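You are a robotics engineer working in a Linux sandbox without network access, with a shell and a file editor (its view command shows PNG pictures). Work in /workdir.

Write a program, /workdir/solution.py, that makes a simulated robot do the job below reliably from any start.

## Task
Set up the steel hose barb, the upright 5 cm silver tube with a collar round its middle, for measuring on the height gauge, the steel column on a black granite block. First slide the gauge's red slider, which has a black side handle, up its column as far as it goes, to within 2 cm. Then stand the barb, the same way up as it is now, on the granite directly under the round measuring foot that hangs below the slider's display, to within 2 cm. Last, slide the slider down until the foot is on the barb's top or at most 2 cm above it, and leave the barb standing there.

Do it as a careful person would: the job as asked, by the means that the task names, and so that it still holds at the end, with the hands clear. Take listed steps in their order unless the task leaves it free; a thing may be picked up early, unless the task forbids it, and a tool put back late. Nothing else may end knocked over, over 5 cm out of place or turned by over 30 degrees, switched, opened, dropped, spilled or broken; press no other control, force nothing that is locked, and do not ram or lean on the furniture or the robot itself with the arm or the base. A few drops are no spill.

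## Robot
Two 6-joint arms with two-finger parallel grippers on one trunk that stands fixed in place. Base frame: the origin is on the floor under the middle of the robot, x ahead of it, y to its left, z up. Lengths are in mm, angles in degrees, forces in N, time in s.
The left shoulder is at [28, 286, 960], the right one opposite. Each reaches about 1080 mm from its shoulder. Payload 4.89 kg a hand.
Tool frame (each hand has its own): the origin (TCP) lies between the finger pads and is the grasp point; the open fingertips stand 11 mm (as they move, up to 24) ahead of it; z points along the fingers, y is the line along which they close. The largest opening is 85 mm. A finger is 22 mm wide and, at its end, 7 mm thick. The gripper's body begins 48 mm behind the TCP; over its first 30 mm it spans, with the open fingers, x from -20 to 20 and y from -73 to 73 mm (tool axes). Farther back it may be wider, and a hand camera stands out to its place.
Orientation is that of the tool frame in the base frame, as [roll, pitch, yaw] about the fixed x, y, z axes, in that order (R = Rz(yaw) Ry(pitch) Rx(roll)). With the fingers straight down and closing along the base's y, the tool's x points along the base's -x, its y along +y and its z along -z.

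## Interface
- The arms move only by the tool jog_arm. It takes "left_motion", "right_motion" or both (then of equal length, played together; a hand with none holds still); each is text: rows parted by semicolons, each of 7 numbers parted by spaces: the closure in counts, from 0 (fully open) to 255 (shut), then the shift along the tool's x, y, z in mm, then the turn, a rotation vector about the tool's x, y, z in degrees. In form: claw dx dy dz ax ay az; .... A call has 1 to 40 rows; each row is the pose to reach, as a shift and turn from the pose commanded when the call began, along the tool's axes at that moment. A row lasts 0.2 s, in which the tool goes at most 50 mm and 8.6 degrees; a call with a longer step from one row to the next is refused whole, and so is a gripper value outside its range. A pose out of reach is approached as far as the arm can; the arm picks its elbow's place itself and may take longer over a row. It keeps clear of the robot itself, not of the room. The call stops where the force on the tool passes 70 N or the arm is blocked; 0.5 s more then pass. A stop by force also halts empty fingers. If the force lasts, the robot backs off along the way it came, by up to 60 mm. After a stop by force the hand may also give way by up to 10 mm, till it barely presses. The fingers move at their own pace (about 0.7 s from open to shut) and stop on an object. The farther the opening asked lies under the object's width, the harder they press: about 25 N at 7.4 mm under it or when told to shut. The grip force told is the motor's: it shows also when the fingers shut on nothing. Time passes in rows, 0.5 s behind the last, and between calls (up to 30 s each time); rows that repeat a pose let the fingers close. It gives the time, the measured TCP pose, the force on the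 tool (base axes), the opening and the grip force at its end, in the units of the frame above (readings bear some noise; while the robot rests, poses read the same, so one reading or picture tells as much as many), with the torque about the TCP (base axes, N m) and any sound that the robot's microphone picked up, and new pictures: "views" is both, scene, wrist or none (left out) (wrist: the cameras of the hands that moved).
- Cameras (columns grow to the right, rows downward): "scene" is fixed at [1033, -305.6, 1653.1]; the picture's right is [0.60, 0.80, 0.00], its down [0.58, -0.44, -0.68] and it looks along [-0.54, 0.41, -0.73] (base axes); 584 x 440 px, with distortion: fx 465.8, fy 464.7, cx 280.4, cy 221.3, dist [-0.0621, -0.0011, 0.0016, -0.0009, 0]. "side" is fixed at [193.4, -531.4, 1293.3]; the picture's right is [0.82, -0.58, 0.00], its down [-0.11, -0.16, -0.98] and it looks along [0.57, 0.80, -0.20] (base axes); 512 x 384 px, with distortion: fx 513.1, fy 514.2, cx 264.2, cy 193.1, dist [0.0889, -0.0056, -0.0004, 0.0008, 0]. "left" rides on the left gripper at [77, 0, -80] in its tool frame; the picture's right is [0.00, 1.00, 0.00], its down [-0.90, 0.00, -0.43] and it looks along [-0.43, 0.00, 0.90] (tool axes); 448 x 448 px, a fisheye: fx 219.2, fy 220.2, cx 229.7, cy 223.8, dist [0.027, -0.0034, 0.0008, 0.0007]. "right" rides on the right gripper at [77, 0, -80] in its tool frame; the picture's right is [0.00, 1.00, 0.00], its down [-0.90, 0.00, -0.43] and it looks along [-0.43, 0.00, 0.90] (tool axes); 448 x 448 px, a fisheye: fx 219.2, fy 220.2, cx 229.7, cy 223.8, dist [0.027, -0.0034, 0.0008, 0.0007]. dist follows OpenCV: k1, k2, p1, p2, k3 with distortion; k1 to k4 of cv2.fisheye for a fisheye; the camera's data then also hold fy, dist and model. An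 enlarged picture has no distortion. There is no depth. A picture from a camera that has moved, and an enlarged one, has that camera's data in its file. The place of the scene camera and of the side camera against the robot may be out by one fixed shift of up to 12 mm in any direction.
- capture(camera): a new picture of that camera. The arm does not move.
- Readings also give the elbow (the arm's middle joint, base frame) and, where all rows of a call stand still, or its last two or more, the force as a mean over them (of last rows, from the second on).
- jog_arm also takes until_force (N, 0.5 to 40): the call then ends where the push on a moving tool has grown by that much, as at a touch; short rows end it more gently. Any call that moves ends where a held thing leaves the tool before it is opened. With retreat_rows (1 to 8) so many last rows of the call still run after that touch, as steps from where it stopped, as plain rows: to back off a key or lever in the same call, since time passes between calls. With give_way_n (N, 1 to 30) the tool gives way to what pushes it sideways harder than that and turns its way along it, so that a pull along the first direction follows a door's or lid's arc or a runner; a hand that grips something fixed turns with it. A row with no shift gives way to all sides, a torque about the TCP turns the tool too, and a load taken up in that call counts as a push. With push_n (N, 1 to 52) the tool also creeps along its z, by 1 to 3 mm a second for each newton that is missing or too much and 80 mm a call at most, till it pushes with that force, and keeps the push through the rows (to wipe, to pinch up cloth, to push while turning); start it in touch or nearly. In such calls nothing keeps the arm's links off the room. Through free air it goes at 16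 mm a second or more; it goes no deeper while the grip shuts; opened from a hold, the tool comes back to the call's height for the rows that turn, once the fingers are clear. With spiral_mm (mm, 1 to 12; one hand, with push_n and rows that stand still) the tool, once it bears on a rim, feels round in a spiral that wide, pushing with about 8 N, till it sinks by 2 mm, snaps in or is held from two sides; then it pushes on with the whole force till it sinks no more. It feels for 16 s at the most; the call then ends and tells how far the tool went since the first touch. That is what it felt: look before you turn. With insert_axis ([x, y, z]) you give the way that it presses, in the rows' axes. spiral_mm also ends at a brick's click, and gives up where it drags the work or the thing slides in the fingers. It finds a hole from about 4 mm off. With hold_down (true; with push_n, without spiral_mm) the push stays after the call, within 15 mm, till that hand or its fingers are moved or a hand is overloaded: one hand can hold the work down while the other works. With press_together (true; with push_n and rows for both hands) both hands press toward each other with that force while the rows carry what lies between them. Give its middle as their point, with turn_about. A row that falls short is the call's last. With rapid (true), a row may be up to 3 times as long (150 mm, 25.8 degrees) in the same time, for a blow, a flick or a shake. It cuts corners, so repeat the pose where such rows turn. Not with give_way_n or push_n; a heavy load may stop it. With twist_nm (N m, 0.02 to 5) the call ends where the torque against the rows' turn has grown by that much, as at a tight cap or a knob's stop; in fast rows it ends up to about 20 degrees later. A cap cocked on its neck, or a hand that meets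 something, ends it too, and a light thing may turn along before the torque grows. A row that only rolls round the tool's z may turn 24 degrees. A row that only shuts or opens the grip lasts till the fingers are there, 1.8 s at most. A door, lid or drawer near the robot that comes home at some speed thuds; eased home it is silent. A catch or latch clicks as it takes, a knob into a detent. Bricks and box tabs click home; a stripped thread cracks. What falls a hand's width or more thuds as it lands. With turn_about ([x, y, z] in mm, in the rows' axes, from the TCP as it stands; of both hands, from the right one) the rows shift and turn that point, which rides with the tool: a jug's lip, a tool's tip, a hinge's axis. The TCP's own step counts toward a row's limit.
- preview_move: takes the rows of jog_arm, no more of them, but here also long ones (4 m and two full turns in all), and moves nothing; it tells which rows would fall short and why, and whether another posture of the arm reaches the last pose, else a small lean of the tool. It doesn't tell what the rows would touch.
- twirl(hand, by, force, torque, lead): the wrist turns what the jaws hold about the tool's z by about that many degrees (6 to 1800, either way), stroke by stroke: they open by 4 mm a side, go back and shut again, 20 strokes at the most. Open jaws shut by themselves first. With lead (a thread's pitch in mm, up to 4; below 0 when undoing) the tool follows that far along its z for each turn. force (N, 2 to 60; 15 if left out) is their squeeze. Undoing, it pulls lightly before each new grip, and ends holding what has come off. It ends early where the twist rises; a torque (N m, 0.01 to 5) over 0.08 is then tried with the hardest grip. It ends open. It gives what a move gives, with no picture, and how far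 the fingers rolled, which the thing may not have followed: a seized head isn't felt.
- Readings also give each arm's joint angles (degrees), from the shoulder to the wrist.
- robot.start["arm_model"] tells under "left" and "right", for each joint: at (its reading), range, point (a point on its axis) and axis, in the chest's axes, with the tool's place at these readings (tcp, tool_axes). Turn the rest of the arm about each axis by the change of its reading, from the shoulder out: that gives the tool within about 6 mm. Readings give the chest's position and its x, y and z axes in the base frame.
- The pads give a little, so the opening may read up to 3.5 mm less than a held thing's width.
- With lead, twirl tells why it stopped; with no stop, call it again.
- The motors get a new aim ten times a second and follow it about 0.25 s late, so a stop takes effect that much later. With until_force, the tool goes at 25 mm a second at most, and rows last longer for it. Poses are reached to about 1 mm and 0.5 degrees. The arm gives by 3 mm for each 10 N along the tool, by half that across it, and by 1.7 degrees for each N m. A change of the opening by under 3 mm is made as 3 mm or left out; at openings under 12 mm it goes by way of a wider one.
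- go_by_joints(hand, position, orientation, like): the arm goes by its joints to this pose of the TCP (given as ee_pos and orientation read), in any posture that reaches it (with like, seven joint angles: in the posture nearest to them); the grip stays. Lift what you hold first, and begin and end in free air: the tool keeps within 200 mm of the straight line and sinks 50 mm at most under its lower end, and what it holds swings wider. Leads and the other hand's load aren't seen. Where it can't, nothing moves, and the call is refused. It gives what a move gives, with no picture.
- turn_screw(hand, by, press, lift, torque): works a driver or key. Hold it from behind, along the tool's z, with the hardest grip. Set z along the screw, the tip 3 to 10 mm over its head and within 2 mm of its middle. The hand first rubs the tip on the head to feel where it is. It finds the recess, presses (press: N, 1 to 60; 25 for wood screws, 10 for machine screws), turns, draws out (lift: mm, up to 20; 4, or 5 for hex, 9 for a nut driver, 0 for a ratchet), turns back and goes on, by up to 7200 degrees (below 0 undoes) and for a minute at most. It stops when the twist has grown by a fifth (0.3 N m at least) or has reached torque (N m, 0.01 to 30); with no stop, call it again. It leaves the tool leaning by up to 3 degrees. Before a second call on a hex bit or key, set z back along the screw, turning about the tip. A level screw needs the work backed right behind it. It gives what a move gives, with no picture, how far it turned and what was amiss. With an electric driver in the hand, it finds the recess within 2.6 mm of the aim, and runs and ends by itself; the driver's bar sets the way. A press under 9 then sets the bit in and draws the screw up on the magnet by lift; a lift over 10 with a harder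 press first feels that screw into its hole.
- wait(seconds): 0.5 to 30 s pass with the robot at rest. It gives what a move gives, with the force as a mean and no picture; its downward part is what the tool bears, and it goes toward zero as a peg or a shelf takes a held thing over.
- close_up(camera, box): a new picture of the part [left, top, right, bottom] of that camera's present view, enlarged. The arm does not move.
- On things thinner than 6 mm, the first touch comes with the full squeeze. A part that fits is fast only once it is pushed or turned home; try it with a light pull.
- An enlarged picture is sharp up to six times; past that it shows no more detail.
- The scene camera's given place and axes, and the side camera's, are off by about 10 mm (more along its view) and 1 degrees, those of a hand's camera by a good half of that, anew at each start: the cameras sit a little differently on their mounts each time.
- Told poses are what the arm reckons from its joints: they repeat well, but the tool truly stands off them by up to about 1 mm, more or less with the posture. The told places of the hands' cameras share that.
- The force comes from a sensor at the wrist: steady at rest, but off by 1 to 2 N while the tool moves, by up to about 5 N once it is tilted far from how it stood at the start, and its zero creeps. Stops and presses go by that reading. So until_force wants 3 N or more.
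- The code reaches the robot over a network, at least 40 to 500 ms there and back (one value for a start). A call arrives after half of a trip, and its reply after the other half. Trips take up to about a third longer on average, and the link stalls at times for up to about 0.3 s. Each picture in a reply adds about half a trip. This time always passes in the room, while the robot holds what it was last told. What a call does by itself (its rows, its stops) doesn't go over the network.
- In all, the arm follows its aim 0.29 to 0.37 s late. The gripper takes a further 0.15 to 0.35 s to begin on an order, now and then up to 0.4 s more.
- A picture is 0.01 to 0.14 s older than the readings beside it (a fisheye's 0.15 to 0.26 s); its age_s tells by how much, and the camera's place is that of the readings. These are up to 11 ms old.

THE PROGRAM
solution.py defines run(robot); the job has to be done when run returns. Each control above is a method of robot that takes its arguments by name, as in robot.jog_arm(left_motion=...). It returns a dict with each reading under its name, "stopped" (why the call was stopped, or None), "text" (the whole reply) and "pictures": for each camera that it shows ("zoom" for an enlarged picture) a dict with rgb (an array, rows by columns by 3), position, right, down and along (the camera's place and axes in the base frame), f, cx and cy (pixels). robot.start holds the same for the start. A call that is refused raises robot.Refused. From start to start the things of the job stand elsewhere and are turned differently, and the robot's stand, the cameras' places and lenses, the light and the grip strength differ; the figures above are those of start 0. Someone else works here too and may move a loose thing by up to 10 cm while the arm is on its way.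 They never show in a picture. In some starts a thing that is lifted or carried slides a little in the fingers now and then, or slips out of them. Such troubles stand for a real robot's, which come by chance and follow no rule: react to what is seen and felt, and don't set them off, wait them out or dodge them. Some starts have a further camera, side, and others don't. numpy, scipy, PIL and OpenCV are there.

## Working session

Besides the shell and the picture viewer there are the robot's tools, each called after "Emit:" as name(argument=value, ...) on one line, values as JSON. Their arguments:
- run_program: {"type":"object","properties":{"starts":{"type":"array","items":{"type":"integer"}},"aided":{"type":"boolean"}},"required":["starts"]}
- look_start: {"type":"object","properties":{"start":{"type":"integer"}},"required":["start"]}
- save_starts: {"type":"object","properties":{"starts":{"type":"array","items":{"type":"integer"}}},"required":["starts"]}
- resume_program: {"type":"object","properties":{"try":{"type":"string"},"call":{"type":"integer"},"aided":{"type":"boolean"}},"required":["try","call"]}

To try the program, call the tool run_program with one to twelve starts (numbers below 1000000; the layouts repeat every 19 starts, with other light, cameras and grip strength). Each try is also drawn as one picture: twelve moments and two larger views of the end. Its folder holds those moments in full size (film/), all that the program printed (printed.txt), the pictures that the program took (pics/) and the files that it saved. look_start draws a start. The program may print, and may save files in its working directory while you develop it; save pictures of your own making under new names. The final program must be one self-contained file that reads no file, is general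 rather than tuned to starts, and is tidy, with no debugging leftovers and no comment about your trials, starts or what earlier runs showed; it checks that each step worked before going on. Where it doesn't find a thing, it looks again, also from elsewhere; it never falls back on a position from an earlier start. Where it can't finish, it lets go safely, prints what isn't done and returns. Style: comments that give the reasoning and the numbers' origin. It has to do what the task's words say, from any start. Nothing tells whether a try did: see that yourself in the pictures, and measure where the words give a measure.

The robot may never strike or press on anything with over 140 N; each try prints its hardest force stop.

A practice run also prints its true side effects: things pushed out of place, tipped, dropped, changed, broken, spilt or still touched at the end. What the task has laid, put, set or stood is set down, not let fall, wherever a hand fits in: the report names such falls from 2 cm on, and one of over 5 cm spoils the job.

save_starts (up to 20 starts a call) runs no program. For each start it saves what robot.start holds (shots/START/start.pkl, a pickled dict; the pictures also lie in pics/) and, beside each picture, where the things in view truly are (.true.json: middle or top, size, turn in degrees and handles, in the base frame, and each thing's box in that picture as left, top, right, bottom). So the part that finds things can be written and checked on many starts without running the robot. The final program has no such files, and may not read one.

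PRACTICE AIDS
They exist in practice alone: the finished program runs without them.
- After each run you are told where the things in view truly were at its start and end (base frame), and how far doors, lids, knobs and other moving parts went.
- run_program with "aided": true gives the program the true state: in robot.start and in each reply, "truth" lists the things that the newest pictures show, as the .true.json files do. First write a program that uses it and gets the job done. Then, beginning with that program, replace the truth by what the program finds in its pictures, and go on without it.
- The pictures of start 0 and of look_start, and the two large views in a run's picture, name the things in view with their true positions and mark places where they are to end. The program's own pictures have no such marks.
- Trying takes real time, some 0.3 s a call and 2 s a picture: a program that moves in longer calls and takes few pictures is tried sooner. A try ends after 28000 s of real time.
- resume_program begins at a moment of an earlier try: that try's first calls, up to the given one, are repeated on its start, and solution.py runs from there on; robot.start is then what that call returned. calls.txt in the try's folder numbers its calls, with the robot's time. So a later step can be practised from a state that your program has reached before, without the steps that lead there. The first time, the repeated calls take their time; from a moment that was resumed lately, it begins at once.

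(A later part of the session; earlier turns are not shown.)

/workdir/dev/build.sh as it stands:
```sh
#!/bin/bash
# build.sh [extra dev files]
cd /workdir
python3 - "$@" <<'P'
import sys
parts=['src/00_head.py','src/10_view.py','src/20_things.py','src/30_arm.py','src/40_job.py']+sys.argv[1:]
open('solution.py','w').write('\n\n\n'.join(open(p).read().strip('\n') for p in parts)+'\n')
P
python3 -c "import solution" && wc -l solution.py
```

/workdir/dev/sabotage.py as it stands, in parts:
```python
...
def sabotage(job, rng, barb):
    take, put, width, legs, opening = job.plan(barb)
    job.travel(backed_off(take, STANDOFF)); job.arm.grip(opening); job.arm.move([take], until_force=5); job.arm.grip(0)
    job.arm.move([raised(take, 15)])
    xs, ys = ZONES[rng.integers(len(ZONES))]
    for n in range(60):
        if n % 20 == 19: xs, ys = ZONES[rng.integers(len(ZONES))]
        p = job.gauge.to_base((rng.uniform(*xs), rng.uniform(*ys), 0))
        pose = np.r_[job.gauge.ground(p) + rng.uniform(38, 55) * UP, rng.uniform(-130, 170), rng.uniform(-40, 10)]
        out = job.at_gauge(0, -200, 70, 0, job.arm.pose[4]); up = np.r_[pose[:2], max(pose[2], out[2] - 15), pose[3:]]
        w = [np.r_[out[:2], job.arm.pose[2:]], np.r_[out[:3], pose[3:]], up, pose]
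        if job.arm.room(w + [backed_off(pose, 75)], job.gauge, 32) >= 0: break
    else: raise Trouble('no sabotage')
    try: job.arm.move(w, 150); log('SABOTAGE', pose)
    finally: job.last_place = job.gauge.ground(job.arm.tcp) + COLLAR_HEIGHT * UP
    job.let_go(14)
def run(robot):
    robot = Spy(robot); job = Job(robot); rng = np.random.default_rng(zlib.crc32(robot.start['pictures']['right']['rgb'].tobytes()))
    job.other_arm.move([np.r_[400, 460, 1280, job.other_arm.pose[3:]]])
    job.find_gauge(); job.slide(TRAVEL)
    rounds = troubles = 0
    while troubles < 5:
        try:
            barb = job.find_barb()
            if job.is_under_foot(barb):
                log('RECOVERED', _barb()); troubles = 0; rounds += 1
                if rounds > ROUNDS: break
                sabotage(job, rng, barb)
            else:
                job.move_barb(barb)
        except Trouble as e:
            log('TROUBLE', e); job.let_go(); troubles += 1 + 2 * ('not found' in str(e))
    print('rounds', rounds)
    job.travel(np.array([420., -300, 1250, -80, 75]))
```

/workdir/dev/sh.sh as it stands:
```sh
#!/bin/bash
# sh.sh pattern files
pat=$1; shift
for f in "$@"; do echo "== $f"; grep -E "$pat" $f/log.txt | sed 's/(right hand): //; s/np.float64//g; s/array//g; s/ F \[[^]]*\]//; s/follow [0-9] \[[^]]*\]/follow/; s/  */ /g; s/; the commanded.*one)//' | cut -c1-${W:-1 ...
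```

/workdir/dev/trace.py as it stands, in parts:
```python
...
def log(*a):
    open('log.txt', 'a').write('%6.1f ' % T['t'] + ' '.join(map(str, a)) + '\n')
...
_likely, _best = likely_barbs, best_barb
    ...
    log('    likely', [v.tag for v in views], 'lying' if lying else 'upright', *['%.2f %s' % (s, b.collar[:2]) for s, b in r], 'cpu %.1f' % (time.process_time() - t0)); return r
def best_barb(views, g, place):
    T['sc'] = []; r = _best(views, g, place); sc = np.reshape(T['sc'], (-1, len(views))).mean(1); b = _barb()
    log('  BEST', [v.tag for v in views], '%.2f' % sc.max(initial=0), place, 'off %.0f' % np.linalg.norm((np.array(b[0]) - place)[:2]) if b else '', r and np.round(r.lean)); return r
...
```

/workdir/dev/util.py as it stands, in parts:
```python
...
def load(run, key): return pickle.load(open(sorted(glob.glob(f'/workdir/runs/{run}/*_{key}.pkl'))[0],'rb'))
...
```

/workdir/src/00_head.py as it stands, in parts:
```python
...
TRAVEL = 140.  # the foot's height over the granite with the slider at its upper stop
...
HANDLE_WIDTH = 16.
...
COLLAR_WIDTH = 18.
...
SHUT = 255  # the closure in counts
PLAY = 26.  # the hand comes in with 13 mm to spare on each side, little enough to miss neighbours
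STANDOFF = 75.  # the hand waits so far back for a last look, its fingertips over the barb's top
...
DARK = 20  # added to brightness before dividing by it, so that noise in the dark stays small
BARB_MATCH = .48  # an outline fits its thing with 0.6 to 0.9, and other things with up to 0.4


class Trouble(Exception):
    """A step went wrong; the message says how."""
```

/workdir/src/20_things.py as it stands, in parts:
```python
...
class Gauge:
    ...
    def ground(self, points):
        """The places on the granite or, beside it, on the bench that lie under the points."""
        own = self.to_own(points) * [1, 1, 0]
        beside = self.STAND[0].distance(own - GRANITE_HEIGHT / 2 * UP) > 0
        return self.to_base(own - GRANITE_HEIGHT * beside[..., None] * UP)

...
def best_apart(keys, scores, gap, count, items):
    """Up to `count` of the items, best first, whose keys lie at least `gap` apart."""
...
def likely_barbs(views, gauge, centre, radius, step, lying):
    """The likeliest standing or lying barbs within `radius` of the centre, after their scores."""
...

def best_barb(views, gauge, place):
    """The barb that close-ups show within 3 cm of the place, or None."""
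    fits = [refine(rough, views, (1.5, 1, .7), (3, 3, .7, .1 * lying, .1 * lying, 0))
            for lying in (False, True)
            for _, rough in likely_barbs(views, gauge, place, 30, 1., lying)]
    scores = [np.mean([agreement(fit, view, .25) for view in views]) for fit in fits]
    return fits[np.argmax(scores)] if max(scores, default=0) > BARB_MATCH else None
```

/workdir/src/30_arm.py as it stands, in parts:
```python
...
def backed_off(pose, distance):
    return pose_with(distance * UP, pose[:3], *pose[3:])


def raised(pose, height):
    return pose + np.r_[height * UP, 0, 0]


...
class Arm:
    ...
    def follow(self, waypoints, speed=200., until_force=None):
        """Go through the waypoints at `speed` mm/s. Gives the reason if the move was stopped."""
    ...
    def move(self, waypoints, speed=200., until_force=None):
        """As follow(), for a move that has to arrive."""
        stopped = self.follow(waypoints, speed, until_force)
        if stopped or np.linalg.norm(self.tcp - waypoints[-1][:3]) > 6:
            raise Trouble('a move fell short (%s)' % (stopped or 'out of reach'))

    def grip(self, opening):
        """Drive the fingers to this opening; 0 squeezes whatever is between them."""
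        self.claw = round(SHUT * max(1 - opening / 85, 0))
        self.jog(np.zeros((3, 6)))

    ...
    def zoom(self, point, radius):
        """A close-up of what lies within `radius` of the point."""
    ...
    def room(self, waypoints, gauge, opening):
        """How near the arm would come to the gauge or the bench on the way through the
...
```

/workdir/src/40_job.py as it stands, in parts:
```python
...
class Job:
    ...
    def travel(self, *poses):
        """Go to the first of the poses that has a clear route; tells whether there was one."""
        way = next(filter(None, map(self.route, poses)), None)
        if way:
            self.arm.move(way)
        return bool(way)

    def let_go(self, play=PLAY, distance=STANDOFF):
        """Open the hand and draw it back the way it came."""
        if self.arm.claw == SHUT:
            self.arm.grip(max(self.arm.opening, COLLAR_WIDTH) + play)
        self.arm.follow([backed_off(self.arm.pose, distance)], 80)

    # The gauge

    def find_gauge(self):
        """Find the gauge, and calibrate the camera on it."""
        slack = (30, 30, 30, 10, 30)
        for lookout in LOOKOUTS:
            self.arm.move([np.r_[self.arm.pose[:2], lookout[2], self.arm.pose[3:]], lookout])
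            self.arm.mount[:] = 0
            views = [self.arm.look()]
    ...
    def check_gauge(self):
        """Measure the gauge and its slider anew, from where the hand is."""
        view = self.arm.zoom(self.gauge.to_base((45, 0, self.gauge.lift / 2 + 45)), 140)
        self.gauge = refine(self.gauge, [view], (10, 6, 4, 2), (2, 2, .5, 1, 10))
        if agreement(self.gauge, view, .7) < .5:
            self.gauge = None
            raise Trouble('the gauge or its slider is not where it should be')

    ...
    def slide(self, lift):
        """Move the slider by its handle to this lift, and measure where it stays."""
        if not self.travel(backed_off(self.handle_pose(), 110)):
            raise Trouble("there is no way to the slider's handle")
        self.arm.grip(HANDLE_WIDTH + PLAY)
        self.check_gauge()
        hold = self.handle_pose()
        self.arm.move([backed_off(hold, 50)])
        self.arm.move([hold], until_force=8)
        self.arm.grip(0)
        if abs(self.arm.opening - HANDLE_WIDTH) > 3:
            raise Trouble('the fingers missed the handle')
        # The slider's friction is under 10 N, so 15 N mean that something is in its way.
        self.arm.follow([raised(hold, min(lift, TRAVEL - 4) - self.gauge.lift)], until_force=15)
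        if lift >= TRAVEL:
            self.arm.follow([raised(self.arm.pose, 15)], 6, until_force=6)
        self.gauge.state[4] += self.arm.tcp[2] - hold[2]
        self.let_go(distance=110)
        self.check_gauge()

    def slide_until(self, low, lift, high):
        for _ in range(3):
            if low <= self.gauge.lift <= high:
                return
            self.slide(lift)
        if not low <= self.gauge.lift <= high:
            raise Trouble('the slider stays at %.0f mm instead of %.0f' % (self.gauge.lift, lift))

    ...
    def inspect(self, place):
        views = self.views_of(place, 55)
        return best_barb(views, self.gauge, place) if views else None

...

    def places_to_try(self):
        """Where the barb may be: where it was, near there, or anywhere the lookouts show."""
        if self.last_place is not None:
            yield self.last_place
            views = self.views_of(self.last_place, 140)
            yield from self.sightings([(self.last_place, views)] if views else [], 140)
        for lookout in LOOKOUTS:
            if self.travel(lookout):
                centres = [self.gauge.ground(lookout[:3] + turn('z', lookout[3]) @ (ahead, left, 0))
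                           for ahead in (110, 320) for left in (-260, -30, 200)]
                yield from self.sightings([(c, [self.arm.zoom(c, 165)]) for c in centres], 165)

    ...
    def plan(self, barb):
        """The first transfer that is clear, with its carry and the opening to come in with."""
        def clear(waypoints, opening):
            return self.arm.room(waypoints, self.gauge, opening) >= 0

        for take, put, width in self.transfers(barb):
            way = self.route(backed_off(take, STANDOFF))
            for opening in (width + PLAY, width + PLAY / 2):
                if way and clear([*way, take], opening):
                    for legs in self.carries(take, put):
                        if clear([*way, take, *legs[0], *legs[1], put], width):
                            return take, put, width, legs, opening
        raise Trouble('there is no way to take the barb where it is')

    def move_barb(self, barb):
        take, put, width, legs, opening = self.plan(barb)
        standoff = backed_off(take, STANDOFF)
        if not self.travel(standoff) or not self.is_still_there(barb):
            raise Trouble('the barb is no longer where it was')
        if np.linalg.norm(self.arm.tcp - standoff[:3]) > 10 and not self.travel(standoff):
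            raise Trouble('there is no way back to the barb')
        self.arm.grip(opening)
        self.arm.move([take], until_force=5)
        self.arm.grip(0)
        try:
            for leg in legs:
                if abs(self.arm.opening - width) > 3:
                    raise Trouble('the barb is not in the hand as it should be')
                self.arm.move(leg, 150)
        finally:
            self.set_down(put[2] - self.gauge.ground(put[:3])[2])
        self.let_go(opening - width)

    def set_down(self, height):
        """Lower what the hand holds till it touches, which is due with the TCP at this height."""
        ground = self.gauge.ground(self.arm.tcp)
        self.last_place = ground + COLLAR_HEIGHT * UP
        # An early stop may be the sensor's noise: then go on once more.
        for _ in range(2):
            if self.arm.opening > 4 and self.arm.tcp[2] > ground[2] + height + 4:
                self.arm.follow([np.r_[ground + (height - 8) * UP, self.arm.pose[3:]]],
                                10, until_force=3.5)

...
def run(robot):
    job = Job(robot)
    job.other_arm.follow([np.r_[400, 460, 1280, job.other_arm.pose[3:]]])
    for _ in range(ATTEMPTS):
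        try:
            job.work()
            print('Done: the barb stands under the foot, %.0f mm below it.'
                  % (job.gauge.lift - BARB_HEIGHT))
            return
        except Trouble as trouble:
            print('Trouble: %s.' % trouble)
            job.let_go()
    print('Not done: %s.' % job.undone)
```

```bash
cd /workdir; python3 - <<'E'
p='src/40_job.py'; s=open(p).read()
def rep(a,b,new):
    global s
    i=s.index(a); j=s.index(b,i) if b else len(s)
    s=s[:i]+new+s[j:]
rep("    def let_go(","    # The gauge",'''    def let_go(self, play, distance):
        """Open the hand, and draw it back from between what is around the fingers."""
        if self.arm.claw == SHUT:
            self.arm.grip(max(self.arm.opening, COLLAR_WIDTH) + play)
        way = [backed_off(self.arm.pose, distance)]
        if self.arm.room(way, self.gauge, self.arm.opening) > -3:
            self.arm.follow(way, 80)

''')
rep("        self.arm.move([backed_off(hold, 50)])","    def slide_until",'''        self.arm.move([backed_off(hold, 50)])
        try:
            self.arm.move([hold], until_force=8)
            self.arm.grip(0)
            if abs(self.arm.opening - HANDLE_WIDTH) > 3:
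                raise Trouble('the fingers missed the handle')
            # The slider's friction is under 10 N, so 15 N mean that something is in its way.
            self.arm.follow([raised(hold, min(lift, TRAVEL - 4) - self.gauge.lift)], until_force=15)
            if lift >= TRAVEL:  # creep on until the stop is felt
                self.arm.follow([raised(self.arm.pose, 15)], 6, until_force=6)
            self.gauge.state[4] += self.arm.tcp[2] - hold[2]
        finally:
            self.let_go(PLAY, 110)
        self.check_gauge()

''')
rep("        return best_barb(views, self.gauge, place) if views","    def places_to_try",'''        return best_barb(views, self.gauge, place, BARB_MATCH) if views else None

    def sightings(self, areas, radius):
        """Places where something looks like the barb from here, also when enlarged.

        Each area is a centre and the views of what lies within `radius` of it.
        """
        lookout, seen_before = self.arm.pose, self.last_place is not None
        # The barb stands until it has been handled, and it never gets far from where it was.
        for lying in (False, True) if seen_before else (False,):
            # Seen aslant, a close-up reaches farther than its radius.
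            found = [(score, barb.collar) for centre, views in areas for score, barb in
                     likely_barbs(views, self.gauge, centre, 1.4 * radius, radius / 100, lying)
                     if not seen_before or np.linalg.norm(barb.collar - self.last_place) < ROAM]
            scores, places = np.array([s for s, _ in found]), np.array([p for _, p in found])
            for place in best_apart(places, scores, 25, 4, places):
                if np.linalg.norm(self.arm.tcp - lookout[:3]) > 10:
                    self.travel(lookout)
                barb = best_barb([self.arm.zoom(place, 55)], self.gauge, place, BARB_HINT)
                if barb:
                    yield barb.collar

''')
s=s.replace("if clear([*way, take, *legs[0], *legs[1], put], width):","if clear([*way, take, *legs[0], *legs[1], put,\n                                  backed_off(put, STANDOFF)], width):")
rep("        self.arm.move([take], until_force=5)","    def set_down",'''        try:
            self.arm.move([take], until_force=5)
            self.arm.grip(0)
            for leg in legs:
                if abs(self.arm.opening - width) > 3:
                    raise Trouble('the barb is not in the hand as it should be')
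                self.arm.move(leg, 150)
        finally:
            if self.arm.claw == SHUT:
                self.set_down(put[2] - self.gauge.ground(put[:3])[2])
            self.let_go(opening - width, STANDOFF)

''')
rep("        except Trouble as trouble:","    print('Not done",'''        except (Trouble, robot.Refused) as trouble:
            print('Trouble: %s.' % trouble)
''')
open(p,'w').write(s)
p='src/20_things.py'; s=open(p).read()
s=s.replace('''def best_barb(views, gauge, place):
    """The barb that close-ups show within 3 cm of the place, or None."""''','''def best_barb(views, gauge, place, match):
    """The barb that close-ups show within 3 cm of the place with at least this match, or None."""''')
s=s.replace("max(scores, default=0) > BARB_MATCH","max(scores, default=0) > match")
open(p,'w').write(s)
p='src/00_head.py'; s=open(p).read()
s=s.replace('''BARB_MATCH = .48  # an outline fits its thing with 0.6 to 0.9, and other things with up to 0.4
''','''BARB_MATCH = .48  # from close by the outline fits the barb with 0.6 to 0.9, other things up to 0.4
BARB_HINT = .4  # from afar or in shadow it fits less well, so this much is worth a closer look
ROAM = 250.  # the barb may be moved by 10 cm, and bounce and roll as far again if it falls
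''')
open(p,'w').write(s)
p='dev/trace.py'; s=open(p).read()
s=s.replace("def best_barb(views, g, place):","def best_barb(views, g, place, m):").replace("_best(views, g, place)","_best(views, g, place, m)")
open(p,'w').write(s)
p='dev/sabotage.py'; s=open(p).read()
s=s.replace("job.let_go(14)","job.let_go(14, 75)").replace("log('TROUBLE', e); job.let_go();","log('TROUBLE', e); job.arm.claw == 255 and job.let_go(26, 75);")
open(p,'w').write(s)
E
dev/build.sh dev/trace.py
```

```text
1131 solution.py
```

Emit:
run_program(starts=[31,32,33,34,35,36,37,40], aided=true)

```text
start 31: the program ran to its end; ended at 112 s after 57 calls; force stops 0; side effects: none; picture: runs/012_start31/film.png
truly, at the start (base frame, mm): slider of the height gauge middle [679.0, 98.0, 989.0], slid to 13.9 (shut 140.0, open 0.0); steel hose barb middle [596.0, -376.0, 886.0], turned 61.0 degrees; granite under the gauge's foot top [630.0, 100.0, 905.0], turned -90.0 degrees; on key of the height gauge middle [614.0, 100.0, 973.0], slid to -0.0 (shut 0.0, open 2.0)
truly, at the end (base frame, mm): slider of the height gauge middle [680.0, 98.0, 1036.0], slid to 60.9 (shut 140.0, open 0.0); steel hose barb middle [630.0, 99.0, 931.0], turned 62.0 degrees; granite under the gauge's foot top [630.0, 100.0, 905.0], turned -90.0 degrees; on key of the height gauge middle [615.0, 100.0, 1020.0], slid to -0.0 (shut 0.0, open 2.0); height gauge middle [660.0, 100.0, 1007.0], turned -90.0 degrees; steel lock nut middle [836.0, -112.0, 862.0], turned -179.0 degrees; bronze bush middle [833.0, -140.0, 865.0], turned -90.0 degrees; brass fork contact middle [875.0, -82.0, 866.0], turned -166.0 degrees; white flanged bearing middle [859.0, -121.0, 864.0], turned -90.0 degrees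; nickel pipe union middle [888.0, -104.0, 867.0], turned 173.0 degrees; blue plastic cradle middle [844.0, -166.0, 864.0], turned -113.0 degrees; white plastic roller middle [874.0, -147.0, 865.0], turned -68.0 degrees; parts scale tare button middle [789.0, 160.0, 879.0], slid to -0.0 (shut 0.0, open 2.0); threaded brass nipple middle [871.0, -177.0, 869.0], turned 178.0 degrees; threaded nickel sleeve middle [903.0, -148.0, 867.0], turned -174.0 degrees; knurled brass screw middle [935.0, -92.0, 865.0], turned -168.0 degrees
truly, parts that move: slider of the height gauge slides from 140 (shut) to 0 (open) mm: 13.9 at the start, 13.6 to 140 on the way, 60.9 at the end; on key of the height gauge slides from 0 (shut) to 2 (open) mm: -0 at the start, -0 to -0 on the way, -0 at the end; parts scale tare button slides from 0 (shut) to 2 (open) mm: -0 at the start, -0 to -0 on the way, -0 at the end; arm of the inspection lamp turns from 0 (shut) to 70 (open) degrees: 0 at the start, 0 to 0 on the way, 0 at the end
Done: the barb stands under the foot, 10 mm below it.

start 32: the program ran to its end; ended at 109 s after 57 calls; force stops 0; side effects: none; picture: runs/012_start32/film.png
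truly, at the start (base frame, mm): slider of the height gauge middle [679.0, 148.0, 989.0], slid to 13.9 (shut 140.0, open 0.0); steel hose barb middle [725.0, -265.0, 886.0], turned -47.0 degrees; granite under the gauge's foot top [630.0, 150.0, 905.0], turned -90.0 degrees; on key of the height gauge middle [614.0, 150.0, 973.0], slid to -0.0 (shut 0.0, open 2.0); height gauge middle [660.0, 150.0, 1007.0], turned -90.0 degrees
truly, at the end (base frame, mm): slider of the height gauge middle [679.0, 147.0, 1037.0], slid to 61.3 (shut 140.0, open 0.0); steel hose barb middle [630.0, 151.0, 931.0], turned -47.0 degrees; granite under the gauge's foot top [630.0, 150.0, 905.0], turned -90.0 degrees; on key of the height gauge middle [614.0, 150.0, 1020.0], slid to -0.0 (shut 0.0, open 2.0); height gauge middle [660.0, 150.0, 1007.0], turned -90.0 degrees; steel lock nut middle [836.0, -62.0, 862.0], turned -179.0 degrees; bronze bush middle [833.0, -90.0, 865.0], turned -90.0 degrees; brass fork contact middle [875.0, -32.0, 866.0], turned -166.0 degrees; white flanged bearing middle [859.0, -71.0, 864.0], turned -90.0 degrees; nickel pipe union middle [888.0, -54.0, 867.0], turned 173.0 degrees; blue plastic cradle middle [844.0, -116.0, 864.0], turned -113.0 degrees; parts scale tare button middle [789.0, 210.0, 879.0], slid to -0.0 (shut 0.0, open 2.0); white plastic roller middle [874.0, -97.0, 865.0], turned -68.0 degrees; threaded brass nipple middle [871.0, -127.0, 869.0], turned 178.0 degrees; threaded nickel sleeve middle [903.0, -98.0, 867.0], turned -174.0 degrees; knurled brass screw middle [935.0, -42.0, 865.0], turned -168.0 degrees
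truly, parts that move: slider of the height gauge slides from 140 (shut) to 0 (open) mm: 13.9 at the start, 13.9 to 140 on the way, 61.3 at the end; on key of the height gauge slides from 0 (shut) to 2 (open) mm: -0 at the start, -0 to -0 on the way, -0 at the end; parts scale tare button slides from 0 (shut) to 2 (open) mm: -0 at the start, -0 to -0 on the way, -0 at the end; arm of the inspection lamp turns from 0 (shut) to 70 (open) degrees: 0 at the start, 0 to 0 on the way, 0 at the end
Done: the barb stands under the foot, 10 mm below it.

start 33: the program ran to its end; ended at 112 s after 57 calls; force stops 0; side effects: none; picture: runs/012_start33/film.png
truly, at the start (base frame, mm): slider of the height gauge middle [679.0, 148.0, 989.0], slid to 13.9 (shut 140.0, open 0.0); steel hose barb middle [538.0, -337.0, 886.0], turned 38.0 degrees; granite under the gauge's foot top [630.0, 150.0, 905.0], turned -90.0 degrees; on key of the height gauge middle [614.0, 150.0, 973.0], slid to -0.0 (shut 0.0, open 2.0)
truly, at the end (base frame, mm): slider of the height gauge middle [680.0, 148.0, 1036.0], slid to 60.7 (shut 140.0, open 0.0); steel hose barb middle [631.0, 150.0, 931.0], turned 38.0 degrees; granite under the gauge's foot top [630.0, 150.0, 905.0], turned -90.0 degrees; on key of the height gauge middle [615.0, 150.0, 1020.0], slid to -0.0 (shut 0.0, open 2.0); height gauge middle [660.0, 150.0, 1007.0], turned -90.0 degrees; steel lock nut middle [836.0, -62.0, 862.0], turned -179.0 degrees; brass fork contact middle [875.0, -32.0, 866.0], turned -166.0 degrees; white flanged bearing middle [859.0, -71.0, 864.0], turned -90.0 degrees; nickel pipe union middle [888.0, -54.0, 867.0], turned 173.0 degrees; parts scale tare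 button middle [789.0, 210.0, 879.0], slid to -0.0 (shut 0.0, open 2.0); knurled brass screw middle [935.0, -42.0, 865.0], turned -168.0 degrees; steel cam spindle middle [945.0, -77.0, 875.0], turned 35.0 degrees; arm of the inspection lamp middle [1025.0, -7.0, 1321.0], turned to 0.0 degrees (shut 0.0, open 70.0); brass clamp plate middle [988.0, -63.0, 862.0], turned -116.0 degrees; parts scale middle [875.0, 265.0, 869.0], turned -90.0 degrees; brass spacer rod middle [1001.0, -101.0, 867.0], turned -158.0 degrees
truly, parts that move: slider of the height gauge slides from 140 (shut) to 0 (open) mm: 13.9 at the start, 13.6 to 140 on the way, 60.7 at the end; on key of the height gauge slides from 0 (shut) to 2 (open) mm: -0 at the start, -0 to -0 on the way, -0 at the end; parts scale tare button slides from 0 (shut) to 2 (open) mm: -0 at the start, -0 to -0 on the way, -0 at the end; arm of the inspection lamp turns from 0 (shut) to 70 (open) degrees: 0 at the start, 0 to 0 on the way, 0 at the end
Done: the barb stands under the foot, 10 mm below it.

start 34: the program ran to its end; ended at 109 s after 57 calls; force stops 0; side effects: none; picture: runs/012_start34/film.png
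truly, at the start (base frame, mm): slider of the height gauge middle [679.0, 148.0, 989.0], slid to 13.9 (shut 140.0, open 0.0); steel hose barb middle [686.0, -196.0, 886.0], turned -34.0 degrees; granite under the gauge's foot top [630.0, 150.0, 905.0], turned -90.0 degrees; on key of the height gauge middle [614.0, 150.0, 973.0], slid to -0.0 (shut 0.0, open 2.0)
truly, at the end (base frame, mm): slider of the height gauge middle [679.0, 148.0, 1036.0], slid to 60.2 (shut 140.0, open 0.0); steel hose barb middle [630.0, 150.0, 931.0], turned -34.0 degrees; granite under the gauge's foot top [630.0, 150.0, 905.0], turned -90.0 degrees; on key of the height gauge middle [614.0, 150.0, 1019.0], slid to -0.0 (shut 0.0, open 2.0); height gauge middle [660.0, 150.0, 1007.0], turned -90.0 degrees; steel lock nut middle [836.0, -62.0, 862.0], turned -179.0 degrees; bronze bush middle [833.0, -90.0, 865.0], turned -90.0 degrees; brass fork contact middle [875.0, -32.0, 866.0], turned -166.0 degrees; white flanged bearing middle [859.0, -71.0, 864.0], turned -90.0 degrees; nickel pipe union middle [888.0, -54.0, 867.0], turned 173.0 degrees; blue plastic cradle middle [844.0, -116.0, 864.0], turned -113.0 degrees; white plastic roller middle [874.0, -97.0, 865.0], turned -68.0 degrees; parts scale tare button middle [789.0, 210.0, 879.0], slid to -0.0 (shut 0.0, open 2.0); threaded brass nipple middle [871.0, -127.0, 869.0], turned 178.0 degrees; threaded nickel sleeve middle [903.0, -98.0, 867.0], turned -174.0 degrees; knurled brass screw middle [935.0, -42.0, 865.0], turned -168.0 degrees
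truly, parts that move: slider of the height gauge slides from 140 (shut) to 0 (open) mm: 13.9 at the start, 13.9 to 140 on the way, 60.2 at the end; on key of the height gauge slides from 0 (shut) to 2 (open) mm: -0 at the start, -0 to -0 on the way, -0 at the end; parts scale tare button slides from 0 (shut) to 2 (open) mm: -0 at the start, -0 to -0 on the way, -0 at the end; arm of the inspection lamp turns from 0 (shut) to 70 (open) degrees: 0 at the start, 0 to 0 on the way, 0 at the end
Done: the barb stands under the foot, 9 mm below it.

start 35: the program ran to its end; ended at 108 s after 57 calls; force stops 0; side effects: none; picture: runs/012_start35/film.png
truly, at the start (base frame, mm): slider of the height gauge middle [679.0, 148.0, 989.0], slid to 13.9 (shut 140.0, open 0.0); steel hose barb middle [589.0, -268.0, 886.0], turned -72.0 degrees; granite under the gauge's foot top [630.0, 150.0, 905.0], turned -90.0 degrees; on key of the height gauge middle [614.0, 150.0, 973.0], slid to -0.0 (shut 0.0, open 2.0)
truly, at the end (base frame, mm): slider of the height gauge middle [679.0, 148.0, 1035.0], slid to 59.7 (shut 140.0, open 0.0); steel hose barb middle [631.0, 150.0, 931.0], turned -72.0 degrees; granite under the gauge's foot top [630.0, 150.0, 905.0], turned -90.0 degrees; on key of the height gauge middle [614.0, 150.0, 1019.0], slid to -0.0 (shut 0.0, open 2.0); height gauge middle [660.0, 150.0, 1007.0], turned -90.0 degrees; steel lock nut middle [836.0, -62.0, 862.0], turned -179.0 degrees; bronze bush middle [833.0, -90.0, 865.0], turned -90.0 degrees; brass fork contact middle [875.0, -32.0, 866.0], turned -166.0 degrees; nickel pipe union middle [888.0, -54.0, 867.0], turned 173.0 degrees; blue plastic cradle middle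 [844.0, -116.0, 864.0], turned -113.0 degrees; white plastic roller middle [874.0, -97.0, 865.0], turned -68.0 degrees; parts scale tare button middle [789.0, 210.0, 879.0], slid to -0.0 (shut 0.0, open 2.0); threaded brass nipple middle [871.0, -127.0, 869.0], turned 178.0 degrees; threaded nickel sleeve middle [903.0, -98.0, 867.0], turned -174.0 degrees; knurled brass screw middle [935.0, -42.0, 865.0], turned -168.0 degrees; steel cam spindle middle [945.0, -77.0, 875.0], turned 35.0 degrees
truly, parts that move: slider of the height gauge slides from 140 (shut) to 0 (open) mm: 13.9 at the start, 13.8 to 140 on the way, 59.7 at the end; on key of the height gauge slides from 0 (shut) to 2 (open) mm: -0 at the start, -0 to -0 on the way, -0 at the end; parts scale tare button slides from 0 (shut) to 2 (open) mm: -0 at the start, -0 to -0 on the way, -0 at the end; arm of the inspection lamp turns from 0 (shut) to 70 (open) degrees: 0 at the start, 0 to 0 on the way, 0 at the end
Done: the barb stands under the foot, 8 mm below it.

start 36: the program ran to its end; ended at 128 s after 57 calls; force stops 0; side effects: none; picture: runs/012_start36/film.png
truly, at the start (base frame, mm): slider of the height gauge middle [679.0, 148.0, 989.0], slid to 13.9 (shut 140.0, open 0.0); steel hose barb middle [821.0, -234.0, 886.0], turned -70.0 degrees; granite under the gauge's foot top [630.0, 150.0, 905.0], turned -90.0 degrees; on key of the height gauge middle [614.0, 150.0, 973.0], slid to -0.0 (shut 0.0, open 2.0)
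truly, at the end (base frame, mm): slider of the height gauge middle [679.0, 148.0, 1036.0], slid to 60.6 (shut 140.0, open 0.0); steel hose barb middle [631.0, 149.0, 931.0], turned -70.0 degrees; granite under the gauge's foot top [630.0, 150.0, 905.0], turned -90.0 degrees; height gauge middle [660.0, 150.0, 1007.0], turned -90.0 degrees; steel lock nut middle [836.0, -62.0, 862.0], turned -179.0 degrees; bronze bush middle [833.0, -90.0, 865.0], turned -90.0 degrees; brass fork contact middle [875.0, -32.0, 866.0], turned -166.0 degrees; white flanged bearing middle [859.0, -71.0, 864.0], turned -90.0 degrees; nickel pipe union middle [888.0, -54.0, 867.0], turned 173.0 degrees; blue plastic cradle middle [844.0, -116.0, 864.0], turned -113.0 degrees; white plastic roller middle [874.0, -97.0, 865.0], turned -68.0 degrees; parts scale tare button middle [789.0, 210.0, 879.0], slid to -0.0 (shut 0.0, open 2.0); threaded brass nipple middle [871.0, -127.0, 869.0], turned 178.0 degrees; threaded nickel sleeve middle [903.0, -98.0, 867.0], turned -174.0 degrees; knurled brass screw middle [935.0, -42.0, 865.0], turned -168.0 degrees; steel cam spindle middle [945.0, -77.0, 875.0], turned 35.0 degrees
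truly, parts that move: slider of the height gauge slides from 140 (shut) to 0 (open) mm: 13.9 at the start, 13.8 to 140 on the way, 60.6 at the end; on key of the height gauge slides from 0 (shut) to 2 (open) mm: -0 at the start, -0 to -0 on the way, -0 at the end; parts scale tare button slides from 0 (shut) to 2 (open) mm: -0 at the start, -0 to -0 on the way, -0 at the end; arm of the inspection lamp turns from 0 (shut) to 70 (open) degrees: 0 at the start, 0 to 0 on the way, 0 at the end
Done: the barb stands under the foot, 9 mm below it.

start 37: the program ran to its end; ended at 131 s after 57 calls; force stops 0; side effects: none; picture: runs/012_start37/film.png
truly, at the start (base frame, mm): slider of the height gauge middle [629.0, 198.0, 989.0], slid to 13.9 (shut 140.0, open 0.0); steel hose barb middle [691.0, -250.0, 886.0], turned 123.0 degrees; granite under the gauge's foot top [580.0, 200.0, 905.0], turned -90.0 degrees; on key of the height gauge middle [564.0, 200.0, 973.0], slid to -0.0 (shut 0.0, open 2.0)
truly, at the end (base frame, mm): slider of the height gauge middle [629.0, 198.0, 1035.0], slid to 60.0 (shut 140.0, open 0.0); steel hose barb middle [580.0, 199.0, 931.0], turned 122.0 degrees; granite under the gauge's foot top [580.0, 200.0, 905.0], turned -90.0 degrees; on key of the height gauge middle [564.0, 200.0, 1019.0], slid to -0.0 (shut 0.0, open 2.0); height gauge middle [610.0, 200.0, 1007.0], turned -90.0 degrees; steel lock nut middle [786.0, -12.0, 862.0], turned -179.0 degrees; bronze bush middle [783.0, -40.0, 865.0], turned -90.0 degrees; brass fork contact middle [825.0, 18.0, 866.0], turned -166.0 degrees; white flanged bearing middle [809.0, -21.0, 864.0], turned -90.0 degrees; nickel pipe union middle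 [838.0, -4.0, 867.0], turned 173.0 degrees; blue plastic cradle middle [794.0, -66.0, 864.0], turned -113.0 degrees; white plastic roller middle [824.0, -47.0, 865.0], turned -68.0 degrees; parts scale tare button middle [739.0, 260.0, 879.0], slid to -0.0 (shut 0.0, open 2.0); threaded brass nipple middle [821.0, -77.0, 869.0], turned 178.0 degrees; threaded nickel sleeve middle [853.0, -48.0, 867.0], turned -174.0 degrees; knurled brass screw middle [885.0, 8.0, 865.0], turned -168.0 degrees
truly, parts that move: slider of the height gauge slides from 140 (shut) to 0 (open) mm: 13.9 at the start, 13.7 to 140 on the way, 60 at the end; on key of the height gauge slides from 0 (shut) to 2 (open) mm: -0 at the start, -0 to -0 on the way, -0 at the end; parts scale tare button slides from 0 (shut) to 2 (open) mm: -0 at the start, -0 to -0 on the way, -0 at the end; arm of the inspection lamp turns from 0 (shut) to 70 (open) degrees: 0 at the start, 0 to 0 on the way, 0 at the end
Done: the barb stands under the foot, 9 mm below it.

start 40: the program ran to its end; ended at 181 s after 79 calls; force stops 0; side effects: none; picture: runs/012_start40/film.png
truly, at the start (base frame, mm): slider of the height gauge middle [679.0, 148.0, 989.0], slid to 13.9 (shut 140.0, open 0.0); steel hose barb middle [699.0, -373.0, 886.0], turned 58.0 degrees; granite under the gauge's foot top [630.0, 150.0, 905.0], turned -90.0 degrees; on key of the height gauge middle [614.0, 150.0, 973.0], slid to -0.0 (shut 0.0, open 2.0)
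truly, at the end (base frame, mm): slider of the height gauge middle [679.0, 148.0, 1036.0], slid to 60.4 (shut 140.0, open 0.0); steel hose barb middle [629.0, 150.0, 931.0], turned -123.0 degrees; granite under the gauge's foot top [630.0, 150.0, 905.0], turned -90.0 degrees; on key of the height gauge middle [614.0, 150.0, 1019.0], slid to -0.0 (shut 0.0, open 2.0); height gauge middle [660.0, 150.0, 1007.0], turned -90.0 degrees; steel lock nut middle [836.0, -62.0, 862.0], turned -179.0 degrees; bronze bush middle [833.0, -90.0, 865.0], turned -90.0 degrees; brass fork contact middle [875.0, -32.0, 866.0], turned -166.0 degrees; white flanged bearing middle [859.0, -71.0, 864.0], turned -90.0 degrees; nickel pipe union middle [888.0, -54.0, 867.0], turned 173.0 degrees; blue plastic cradle middle [844.0, -116.0, 864.0], turned -113.0 degrees; white plastic roller middle [874.0, -97.0, 865.0], turned -68.0 degrees; parts scale tare button middle [789.0, 210.0, 879.0], slid to -0.0 (shut 0.0, open 2.0); threaded brass nipple middle [871.0, -127.0, 869.0], turned 178.0 degrees; knurled brass screw middle [935.0, -42.0, 865.0], turned -168.0 degrees; steel cam spindle middle [945.0, -77.0, 875.0], turned 35.0 degrees
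truly, parts that move: slider of the height gauge slides from 140 (shut) to 0 (open) mm: 13.9 at the start, 13.8 to 140 on the way, 60.4 at the end; on key of the height gauge slides from 0 (shut) to 2 (open) mm: -0 at the start, -0 to -0 on the way, -0 at the end; parts scale tare button slides from 0 (shut) to 2 (open) mm: -0 at the start, -0 to -0 on the way, -0 at the end; arm of the inspection lamp turns from 0 (shut) to 70 (open) degrees: 0 at the start, 0 to 0 on the way, 0 at the end; lid of the ink pad turns from 0 (shut) to 180 (open) degrees: 180 at the start, 180 to 180 on the way, 180 at the end
Trouble: a move fell short (stopped in row 12 (right hand): the held thing left the tool; the commanded pose is now the measured one).
Done: the barb stands under the foot, 9 mm below it.
```

View /workdir/runs/012_start40/film.png

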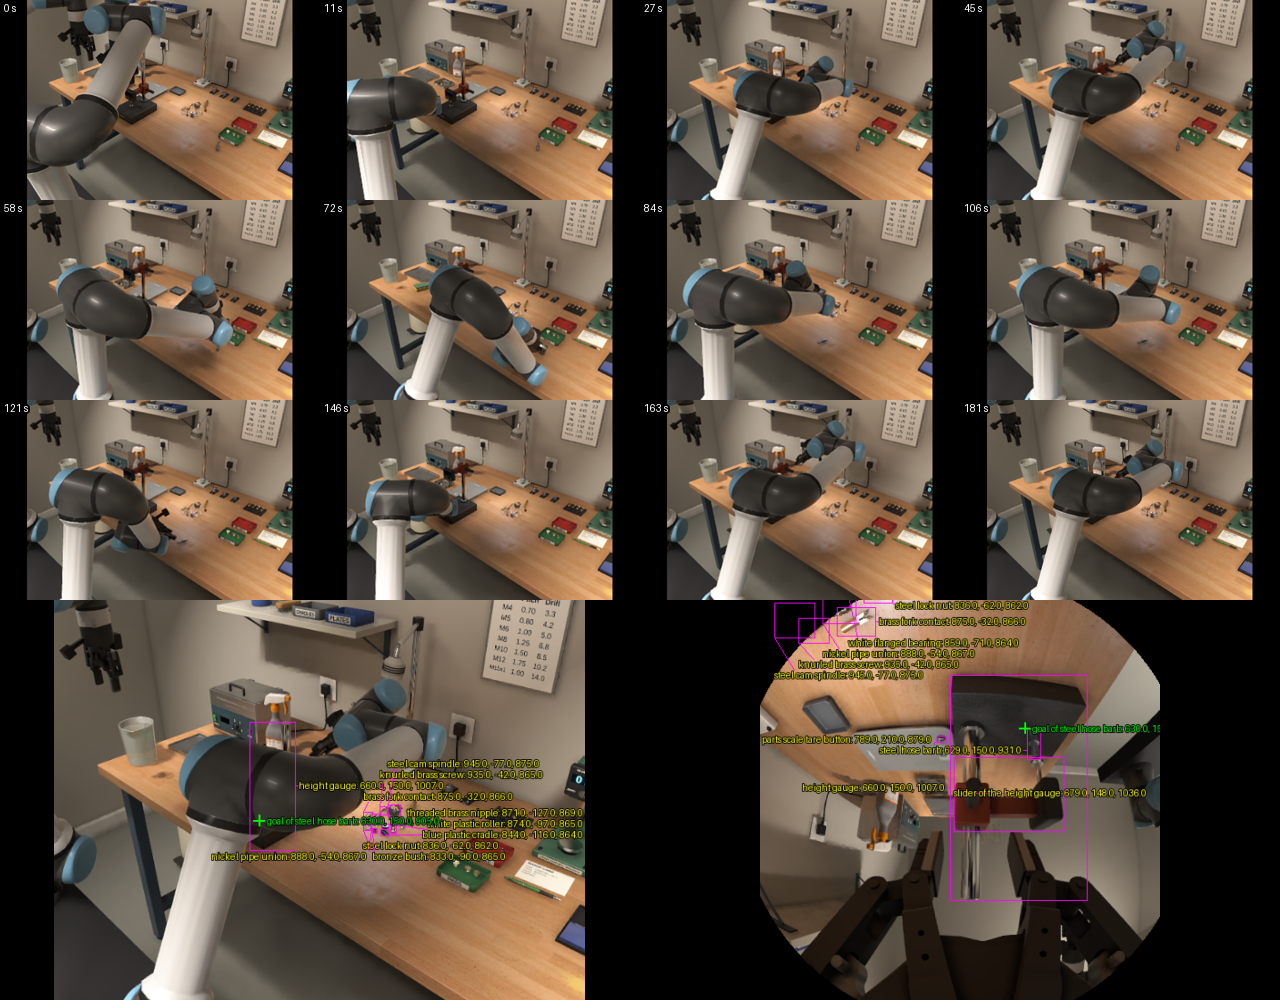

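```bash
cd /workdir; for d in runs/012_start*; do echo $d $(grep -E "STILL|BEST" $d/log.txt | sed 's/.*STILL/S/; s/.*BEST \[[^]]*\] \([0-9.]*\).*/B \1/' | tr '\n' ' ') $(grep "agree Gauge" $d/log.txt | awk '$5==0.7{print $6}' | tr '\n' ' ') ; grep -E "GAUGE" $d/log.txt | head -1 | cut -c1-150; done; W=170 dev/sh.sh "." runs/012_start36 | grep -v "agree\|likely\|view" | head -60
```

```text
runs/012_start31 B 0.67 B 0.72 S 0.74 B 0.80 S 0.74 0.79 0.85 0.78 0.90 0.90 0.88 0.89 0.89
  17.9 GAUGE [629.9 100.3 906.   -0.   13.8] err [-0.1  0.3  1.  -0.  -0.1] mount [-0.9  3.1 -0.2  0.1 -0.3  0.3] cpu 2.8
runs/012_start32 B 0.64 B 0.79 S 0.63 B 0.80 S 0.64 0.76 0.86 0.79 0.89 0.89 0.87 0.87 0.88
  17.1 GAUGE [629.2 149.7 905.5   0.1  13.9] err [-0.8 -0.3  0.5  0.1  0. ] mount [-2.7 -4.1 -1.8 -0.2 -0.6 -0.5] cpu 2.9
runs/012_start33 B 0.65 B 0.68 S 0.69 B 0.80 S 0.69 0.77 0.86 0.80 0.90 0.90 0.88 0.89 0.89
  18.3 GAUGE [630.6 150.  905.7  -0.1  13.9] err [ 0.6  0.   0.7 -0.1 -0. ] mount [-1.2 -1.2 -2.4  0.1 -0.4  0. ] cpu 2.9
runs/012_start34 B 0.72 B 0.82 S 0.76 B 0.78 S 0.67 0.77 0.86 0.77 0.88 0.88 0.88 0.89 0.88
  18.2 GAUGE [630.1 149.7 905.2  -0.1  13.9] err [ 0.1 -0.3  0.2 -0.1 -0. ] mount [ -5.1  -0.1 -11.3   0.2   0.4  -0.2] cpu 3.0
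runs/012_start35 B 0.67 B 0.78 S 0.68 B 0.82 S 0.68 0.77 0.88 0.79 0.87 0.89 0.87 0.86 0.87
  17.2 GAUGE [630.2 149.7 905.1  -0.1  13.9] err [ 0.2 -0.3  0.1 -0.1  0. ] mount [-1.2 -1.4  9.  -0.3  0.4 -0.3] cpu 3.1
runs/012_start36 B 0.70 B 0.81 S 0.70 B 0.85 S 0.65 0.77 0.86 0.77 0.90 0.90 0.89 0.88 0.88
  20.3 GAUGE [629.9 149.3 905.2  -0.   13.9] err [-0.1 -0.7  0.2 -0.   0. ] mount [-0.9  2.5  0.4  0.1  0.7  0.3] cpu 2.8
runs/012_start37 B 0.54 B 0.76 S 0.61 B 0.72 S 0.42 0.70 0.84 0.74 0.88 0.87 0.86 0.85 0.86
  21.1 GAUGE [580.  198.9 904.3  -0.4  14.4] err [ 0.  -1.1 -0.7 -0.4  0.5] mount [-3.5 -2.7 -1.3 -0.5  0.4  0.5] cpu 3.0
runs/012_start40 B 0.72 B 0.75 S 0.59 B 0.00 B 0.63 B 0.72 S 0.52 B 0.79 S 0.61 0.75 0.87 0.80 0.89 0.89 0.87 0.87 0.87
  19.8 GAUGE [629.9 150.  905.8  -0.1  13.8] err [-0.1 -0.   0.8 -0.1 -0.1] mount [-7.3 -2.8 -3.  -0.  -0.5 -0.7] cpu 3.0
== runs/012_start36
 2.9 follow -> [ 400.2 460.4 1279.6 0.1 -0.1] w 85.1 
 5.9 follow (200.0, None) -> [ 499.6 -120.2 1220. 9.8 30.1] w 85.1 
 11.6 follow (200.0, None) -> [ 479.5 103.9 1049.1 10.3 54.8] w 85.1 
 15.4 follow (200.0, None) -> [ 602.3 -64.9 1110.6 0.2 -5. ] w 85.1 
 20.3 follow (200.0, None) -> [ 731.3 -5.1 1079.7 90.1 44.9] w 85.1 
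 20.3 GAUGE [629.9 149.3 905.2 -0. 13.9] err [-0.1 -0.7 0.2 -0. 0. ] mount [-0.9 2.5 0.4 0.1 0.7 0.3] cpu 2.8
 23.0 follow (200.0, None) -> [ 729.5 14.9 1069. 90. 45.2] w 85.1 
 25.2 grip 42.0 -> 41.9 0.1 [-1.1, 1.1, -0.6] 
 25.2 GAUGE [629.9 149.8 905.3 0. 13.7] err [-0.1 -0.2 0.3 0. -0.2] mount [-0.9 2.5 0.4 0.1 0.7 0.3] cpu 0.1
 27.6 follow (200.0, None) -> [ 730.8 57.4 1027.3 90.2 44.7] w 41.6 
 31.0 follow (200.0, 8) -> [730. 92.5 992.4 89.7 45.1] w 41.6 
 33.2 grip 0 -> 15.7 20.1 [-0.8, 0.3, 0.1] 
 39.5 follow {'until_force': 15} -> [ 729.9 92.6 1114.2 90. 44.8] w 15.7 barb ([821.0, -234.0, 886.0], 0, -70.0) in hand [392.4 -91.6 -68.3]
 42.1 follow (6,) {'until_force': 6} -> [ 729.8 92.7 1118.7 90. 44.7] w 15.7 stopped in row 8 the force on the tool changed by as much as barb ([821.0, -234.0, 886.0], 0,
 44.5 grip 44.0 -> 43.9 0.1 [-1.5, 1.1, -0.7] 
 47.4 follow (80,) -> [ 730.5 15.6 1196.8 90. 44.6] w 43.9 
 47.4 GAUGE [629.9 149.3 905.3 0. 139.5] err [-0.1 -0.7 0.3 0. -0.5] mount [-0.9 2.5 0.4 0.1 0.7 0.3] cpu 0.2
 47.4 DONE slide
 51.9 follow (200.0, None) -> [ 500. -120.4 1219.1 9.9 30.1] w 43.9 
 51.9 BEST [12] 0.70 [ 822. -234.2 884.5] off 1 0.0
 62.0 follow (200.0, None) -> [ 782.3 -233.1 1034.5 0.3 30. ] w 43.9 
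 65.4 follow (200.0, None) -> [ 793. -262.2 1034.6 44.6 30.1] w 43.9 
 65.4 BEST [13, 14] 0.81 [ 821.7 -233.9 884.5] off 1 0.0
 65.4 INSPECT [ 821.7 -233.9 884.5] -> (([ 820.6, -234.9, 884.7]), (0.0), (20.0)) true ([821.0, -234.0, 886.0], 0, -70.0) cpu 1.3
 65.4 PLAN [ 814. -234.9 891. 0. 40. ] [623.3 149.3 935.8 0. 40. ] 18.0 [4, 3] 44.0 cpu 0.3
 70.2 follow (200.0, None) -> [ 765.1 -234.7 948.8 0.1 39.8] w 43.9 
 70.2 STILL 0.70
 72.3 grip 44.0 -> 43.9 0.1 [-0.4, -1.1, 1.2] 
 76.8 follow (200.0, 5) -> [ 814.1 -235.1 890.5 0.2 39.8] w 43.9 
 79.2 grip 0 -> 18.0 19.5 [-0.6, -1.2, 1.0] 
 83.2 follow (150, None) -> [680.3 -19.9 950.8 -0.2 40.1] w 18.0 barb ([687.0, -20.0, 946.0], 1, -70.0) in hand [-2. -0.1 8. ]
 86.2 follow (150, None) -> [624. 149. 950.2 0.1 40.1] w 18.0 barb ([631.0, 149.0, 945.0], 1, -70.0) in hand [-2. 0. 8.5]
 89.3 follow (10,) {'until_force': 3.5} -> [624.1 149.2 935.5 0.2 40.1] w 18.0 stopped in row 11 the force on the tool changed by as much as barb ([631.0, 149.0, 931.0], 
 91.4 grip 44.0 -> 43.6 0.0 [-0.3, -1.2, 1.2] 
 93.8 follow (80,) -> [574.9 148.8 993. 0.2 40.1] w 43.6 
 93.8 DONE move_barb
 95.9 follow (200.0, None) -> [ 583.9 149.2 1079.3 -0.2 30.3] w 43.6 
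 99.8 follow (200.0, None) -> [ 596.2 121.3 1079.9 44.8 29.7] w 43.6 
 99.8 BEST [16, 17] 0.85 [624. 149. 929.5] off 7 0.0
 99.8 INSPECT [624. 149. 929.5] -> (([630.2, 148.5, 929.8]), (0.0), (-115.0)) true ([631.0, 149.0, 931.0], 0, -70.0) cpu 2.3
 107.1 follow (200.0, None) -> [ 730.3 14.5 1194.7 90.4 45.1] w 43.6 
 108.7 grip 42.0 -> 43.6 0.1 [-1.6, 1.0, -0.3] 
 108.7 GAUGE [630. 149.4 905.3 0. 139.5] err [-0. -0.6 0.3 0. -0.5] mount [-0.9 2.5 0.4 0.1 0.7 0.3] cpu 0.2
 111.1 follow (200.0, None) -> [ 730.5 56.7 1153.3 89.9 45.1] w 43.6 
 114.5 follow (200.0, 8) -> [ 729.9 92.5 1117.7 89.9 45.1] w 43.6 
 116.7 grip 0 -> 15.7 20.3 [-1.3, 1.0, 0.1] 
 121.4 follow {'until_force': 15} -> [ 729.9 92.4 1038.4 90. 45.1] w 15.7 barb ([631.0, 149.0, 931.0], 0, -70.0) in hand [ 35.9 99.3 115.6]
 123.5 grip 44.0 -> 43.9 0.1 [-1.3, 0.7, -0.7] 
 126.4 follow (80,) -> [ 730.4 15.3 1115.7 90. 45. ] w 43.9 
 126.4 GAUGE [629.9 149.5 905.4 -0. 60.2] err [-0.1 -0.5 0.4 -0. -0.4] mount [-0.9 2.5 0.4 0.1 0.7 0.3] cpu 0.1
 126.4 DONE slide
 126.4 STILL 0.65
 126.4 DONE work
```

```bash
cd /workdir; grep -h "held thing left" runs/0{09,10,11,12}*/log.txt | grep follow | sed 's/.* w \([0-9.-]*\) .*/\1/' | tr '\n' ' '; echo; python3 - <<'E'
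import glob,re,json
S={}
for n in range(19):
    t=json.load(open(glob.glob('/workdir/shots/%d/pics/*scene*.true.json'%n)[0])); t=t if isinstance(t,list) else t['things']
    S[n]=[x for x in t if x['name'].startswith('steel hose')][0]['centre']
for f in sorted(glob.glob('/workdir/runs/0*/log.txt')):
    n=int(re.search(r'start(\d+)',f)[1]); txt=open(f).read()
    head=re.split(r'grip 0 -> 1[78]',txt)[0]
    P={tuple(map(float,m.split(','))) for m in re.findall(r'(?:true|barb) \(\[([^\]]+)\]',head)}
    far=[p for p in P if abs(p[0]-S[n%19][0])+abs(p[1]-S[n%19][1])>3]
    print(f.split('/')[-2][:3]+':%d'%n,'L%d'%(n%19),'slips',len(re.findall('follow.*held thing left',txt)),far or '',end=' | ')
E
```

```text
0.0 0.0 0.0 0.0 0.0 0.0 0.0 0.0 0.0 0.0 0.0 0.0 28.5 0.0 0.0 0.0 0.0 0.0 0.0 0.0 0.0 0.0 0.0 
005:1 L1 slips 0  | 005:10 L10 slips 0  | 005:2 L2 slips 0  | 005:3 L3 slips 0  | 005:4 L4 slips 0  | 005:5 L5 slips 0  | 005:6 L6 slips 0  | 005:7 L7 slips 0  | 005:8 L8 slips 0  | 005:9 L9 slips 0  | 006:1 L1 slips 0  | 006:2 L2 slips 0  | 006:5 L5 slips 0  | 006:8 L8 slips 0  | 007:0 L0 slips 0  | 008:0 L0 slips 0  | 009:1 L1 slips 2  | 009:2 L2 slips 1  | 009:21 L2 slips 1  | 009:23 L4 slips 0  | 009:25 L6 slips 0  | 009:26 L7 slips 1  | 010:2 L2 slips 3  | 010:3 L3 slips 0  | 010:9 L9 slips 0  | 011:2 L2 slips 7  | 011:30 L11 slips 0  | 011:5 L5 slips 5  | 011:8 L8 slips 2  | 012:31 L12 slips 0  | 012:32 L13 slips 0  | 012:33 L14 slips 0  | 012:34 L15 slips 0  | 012:35 L16 slips 0  | 012:36 L17 slips 0  | 012:37 L18 slips 0  | 012:40 L2 slips 1  | 
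```

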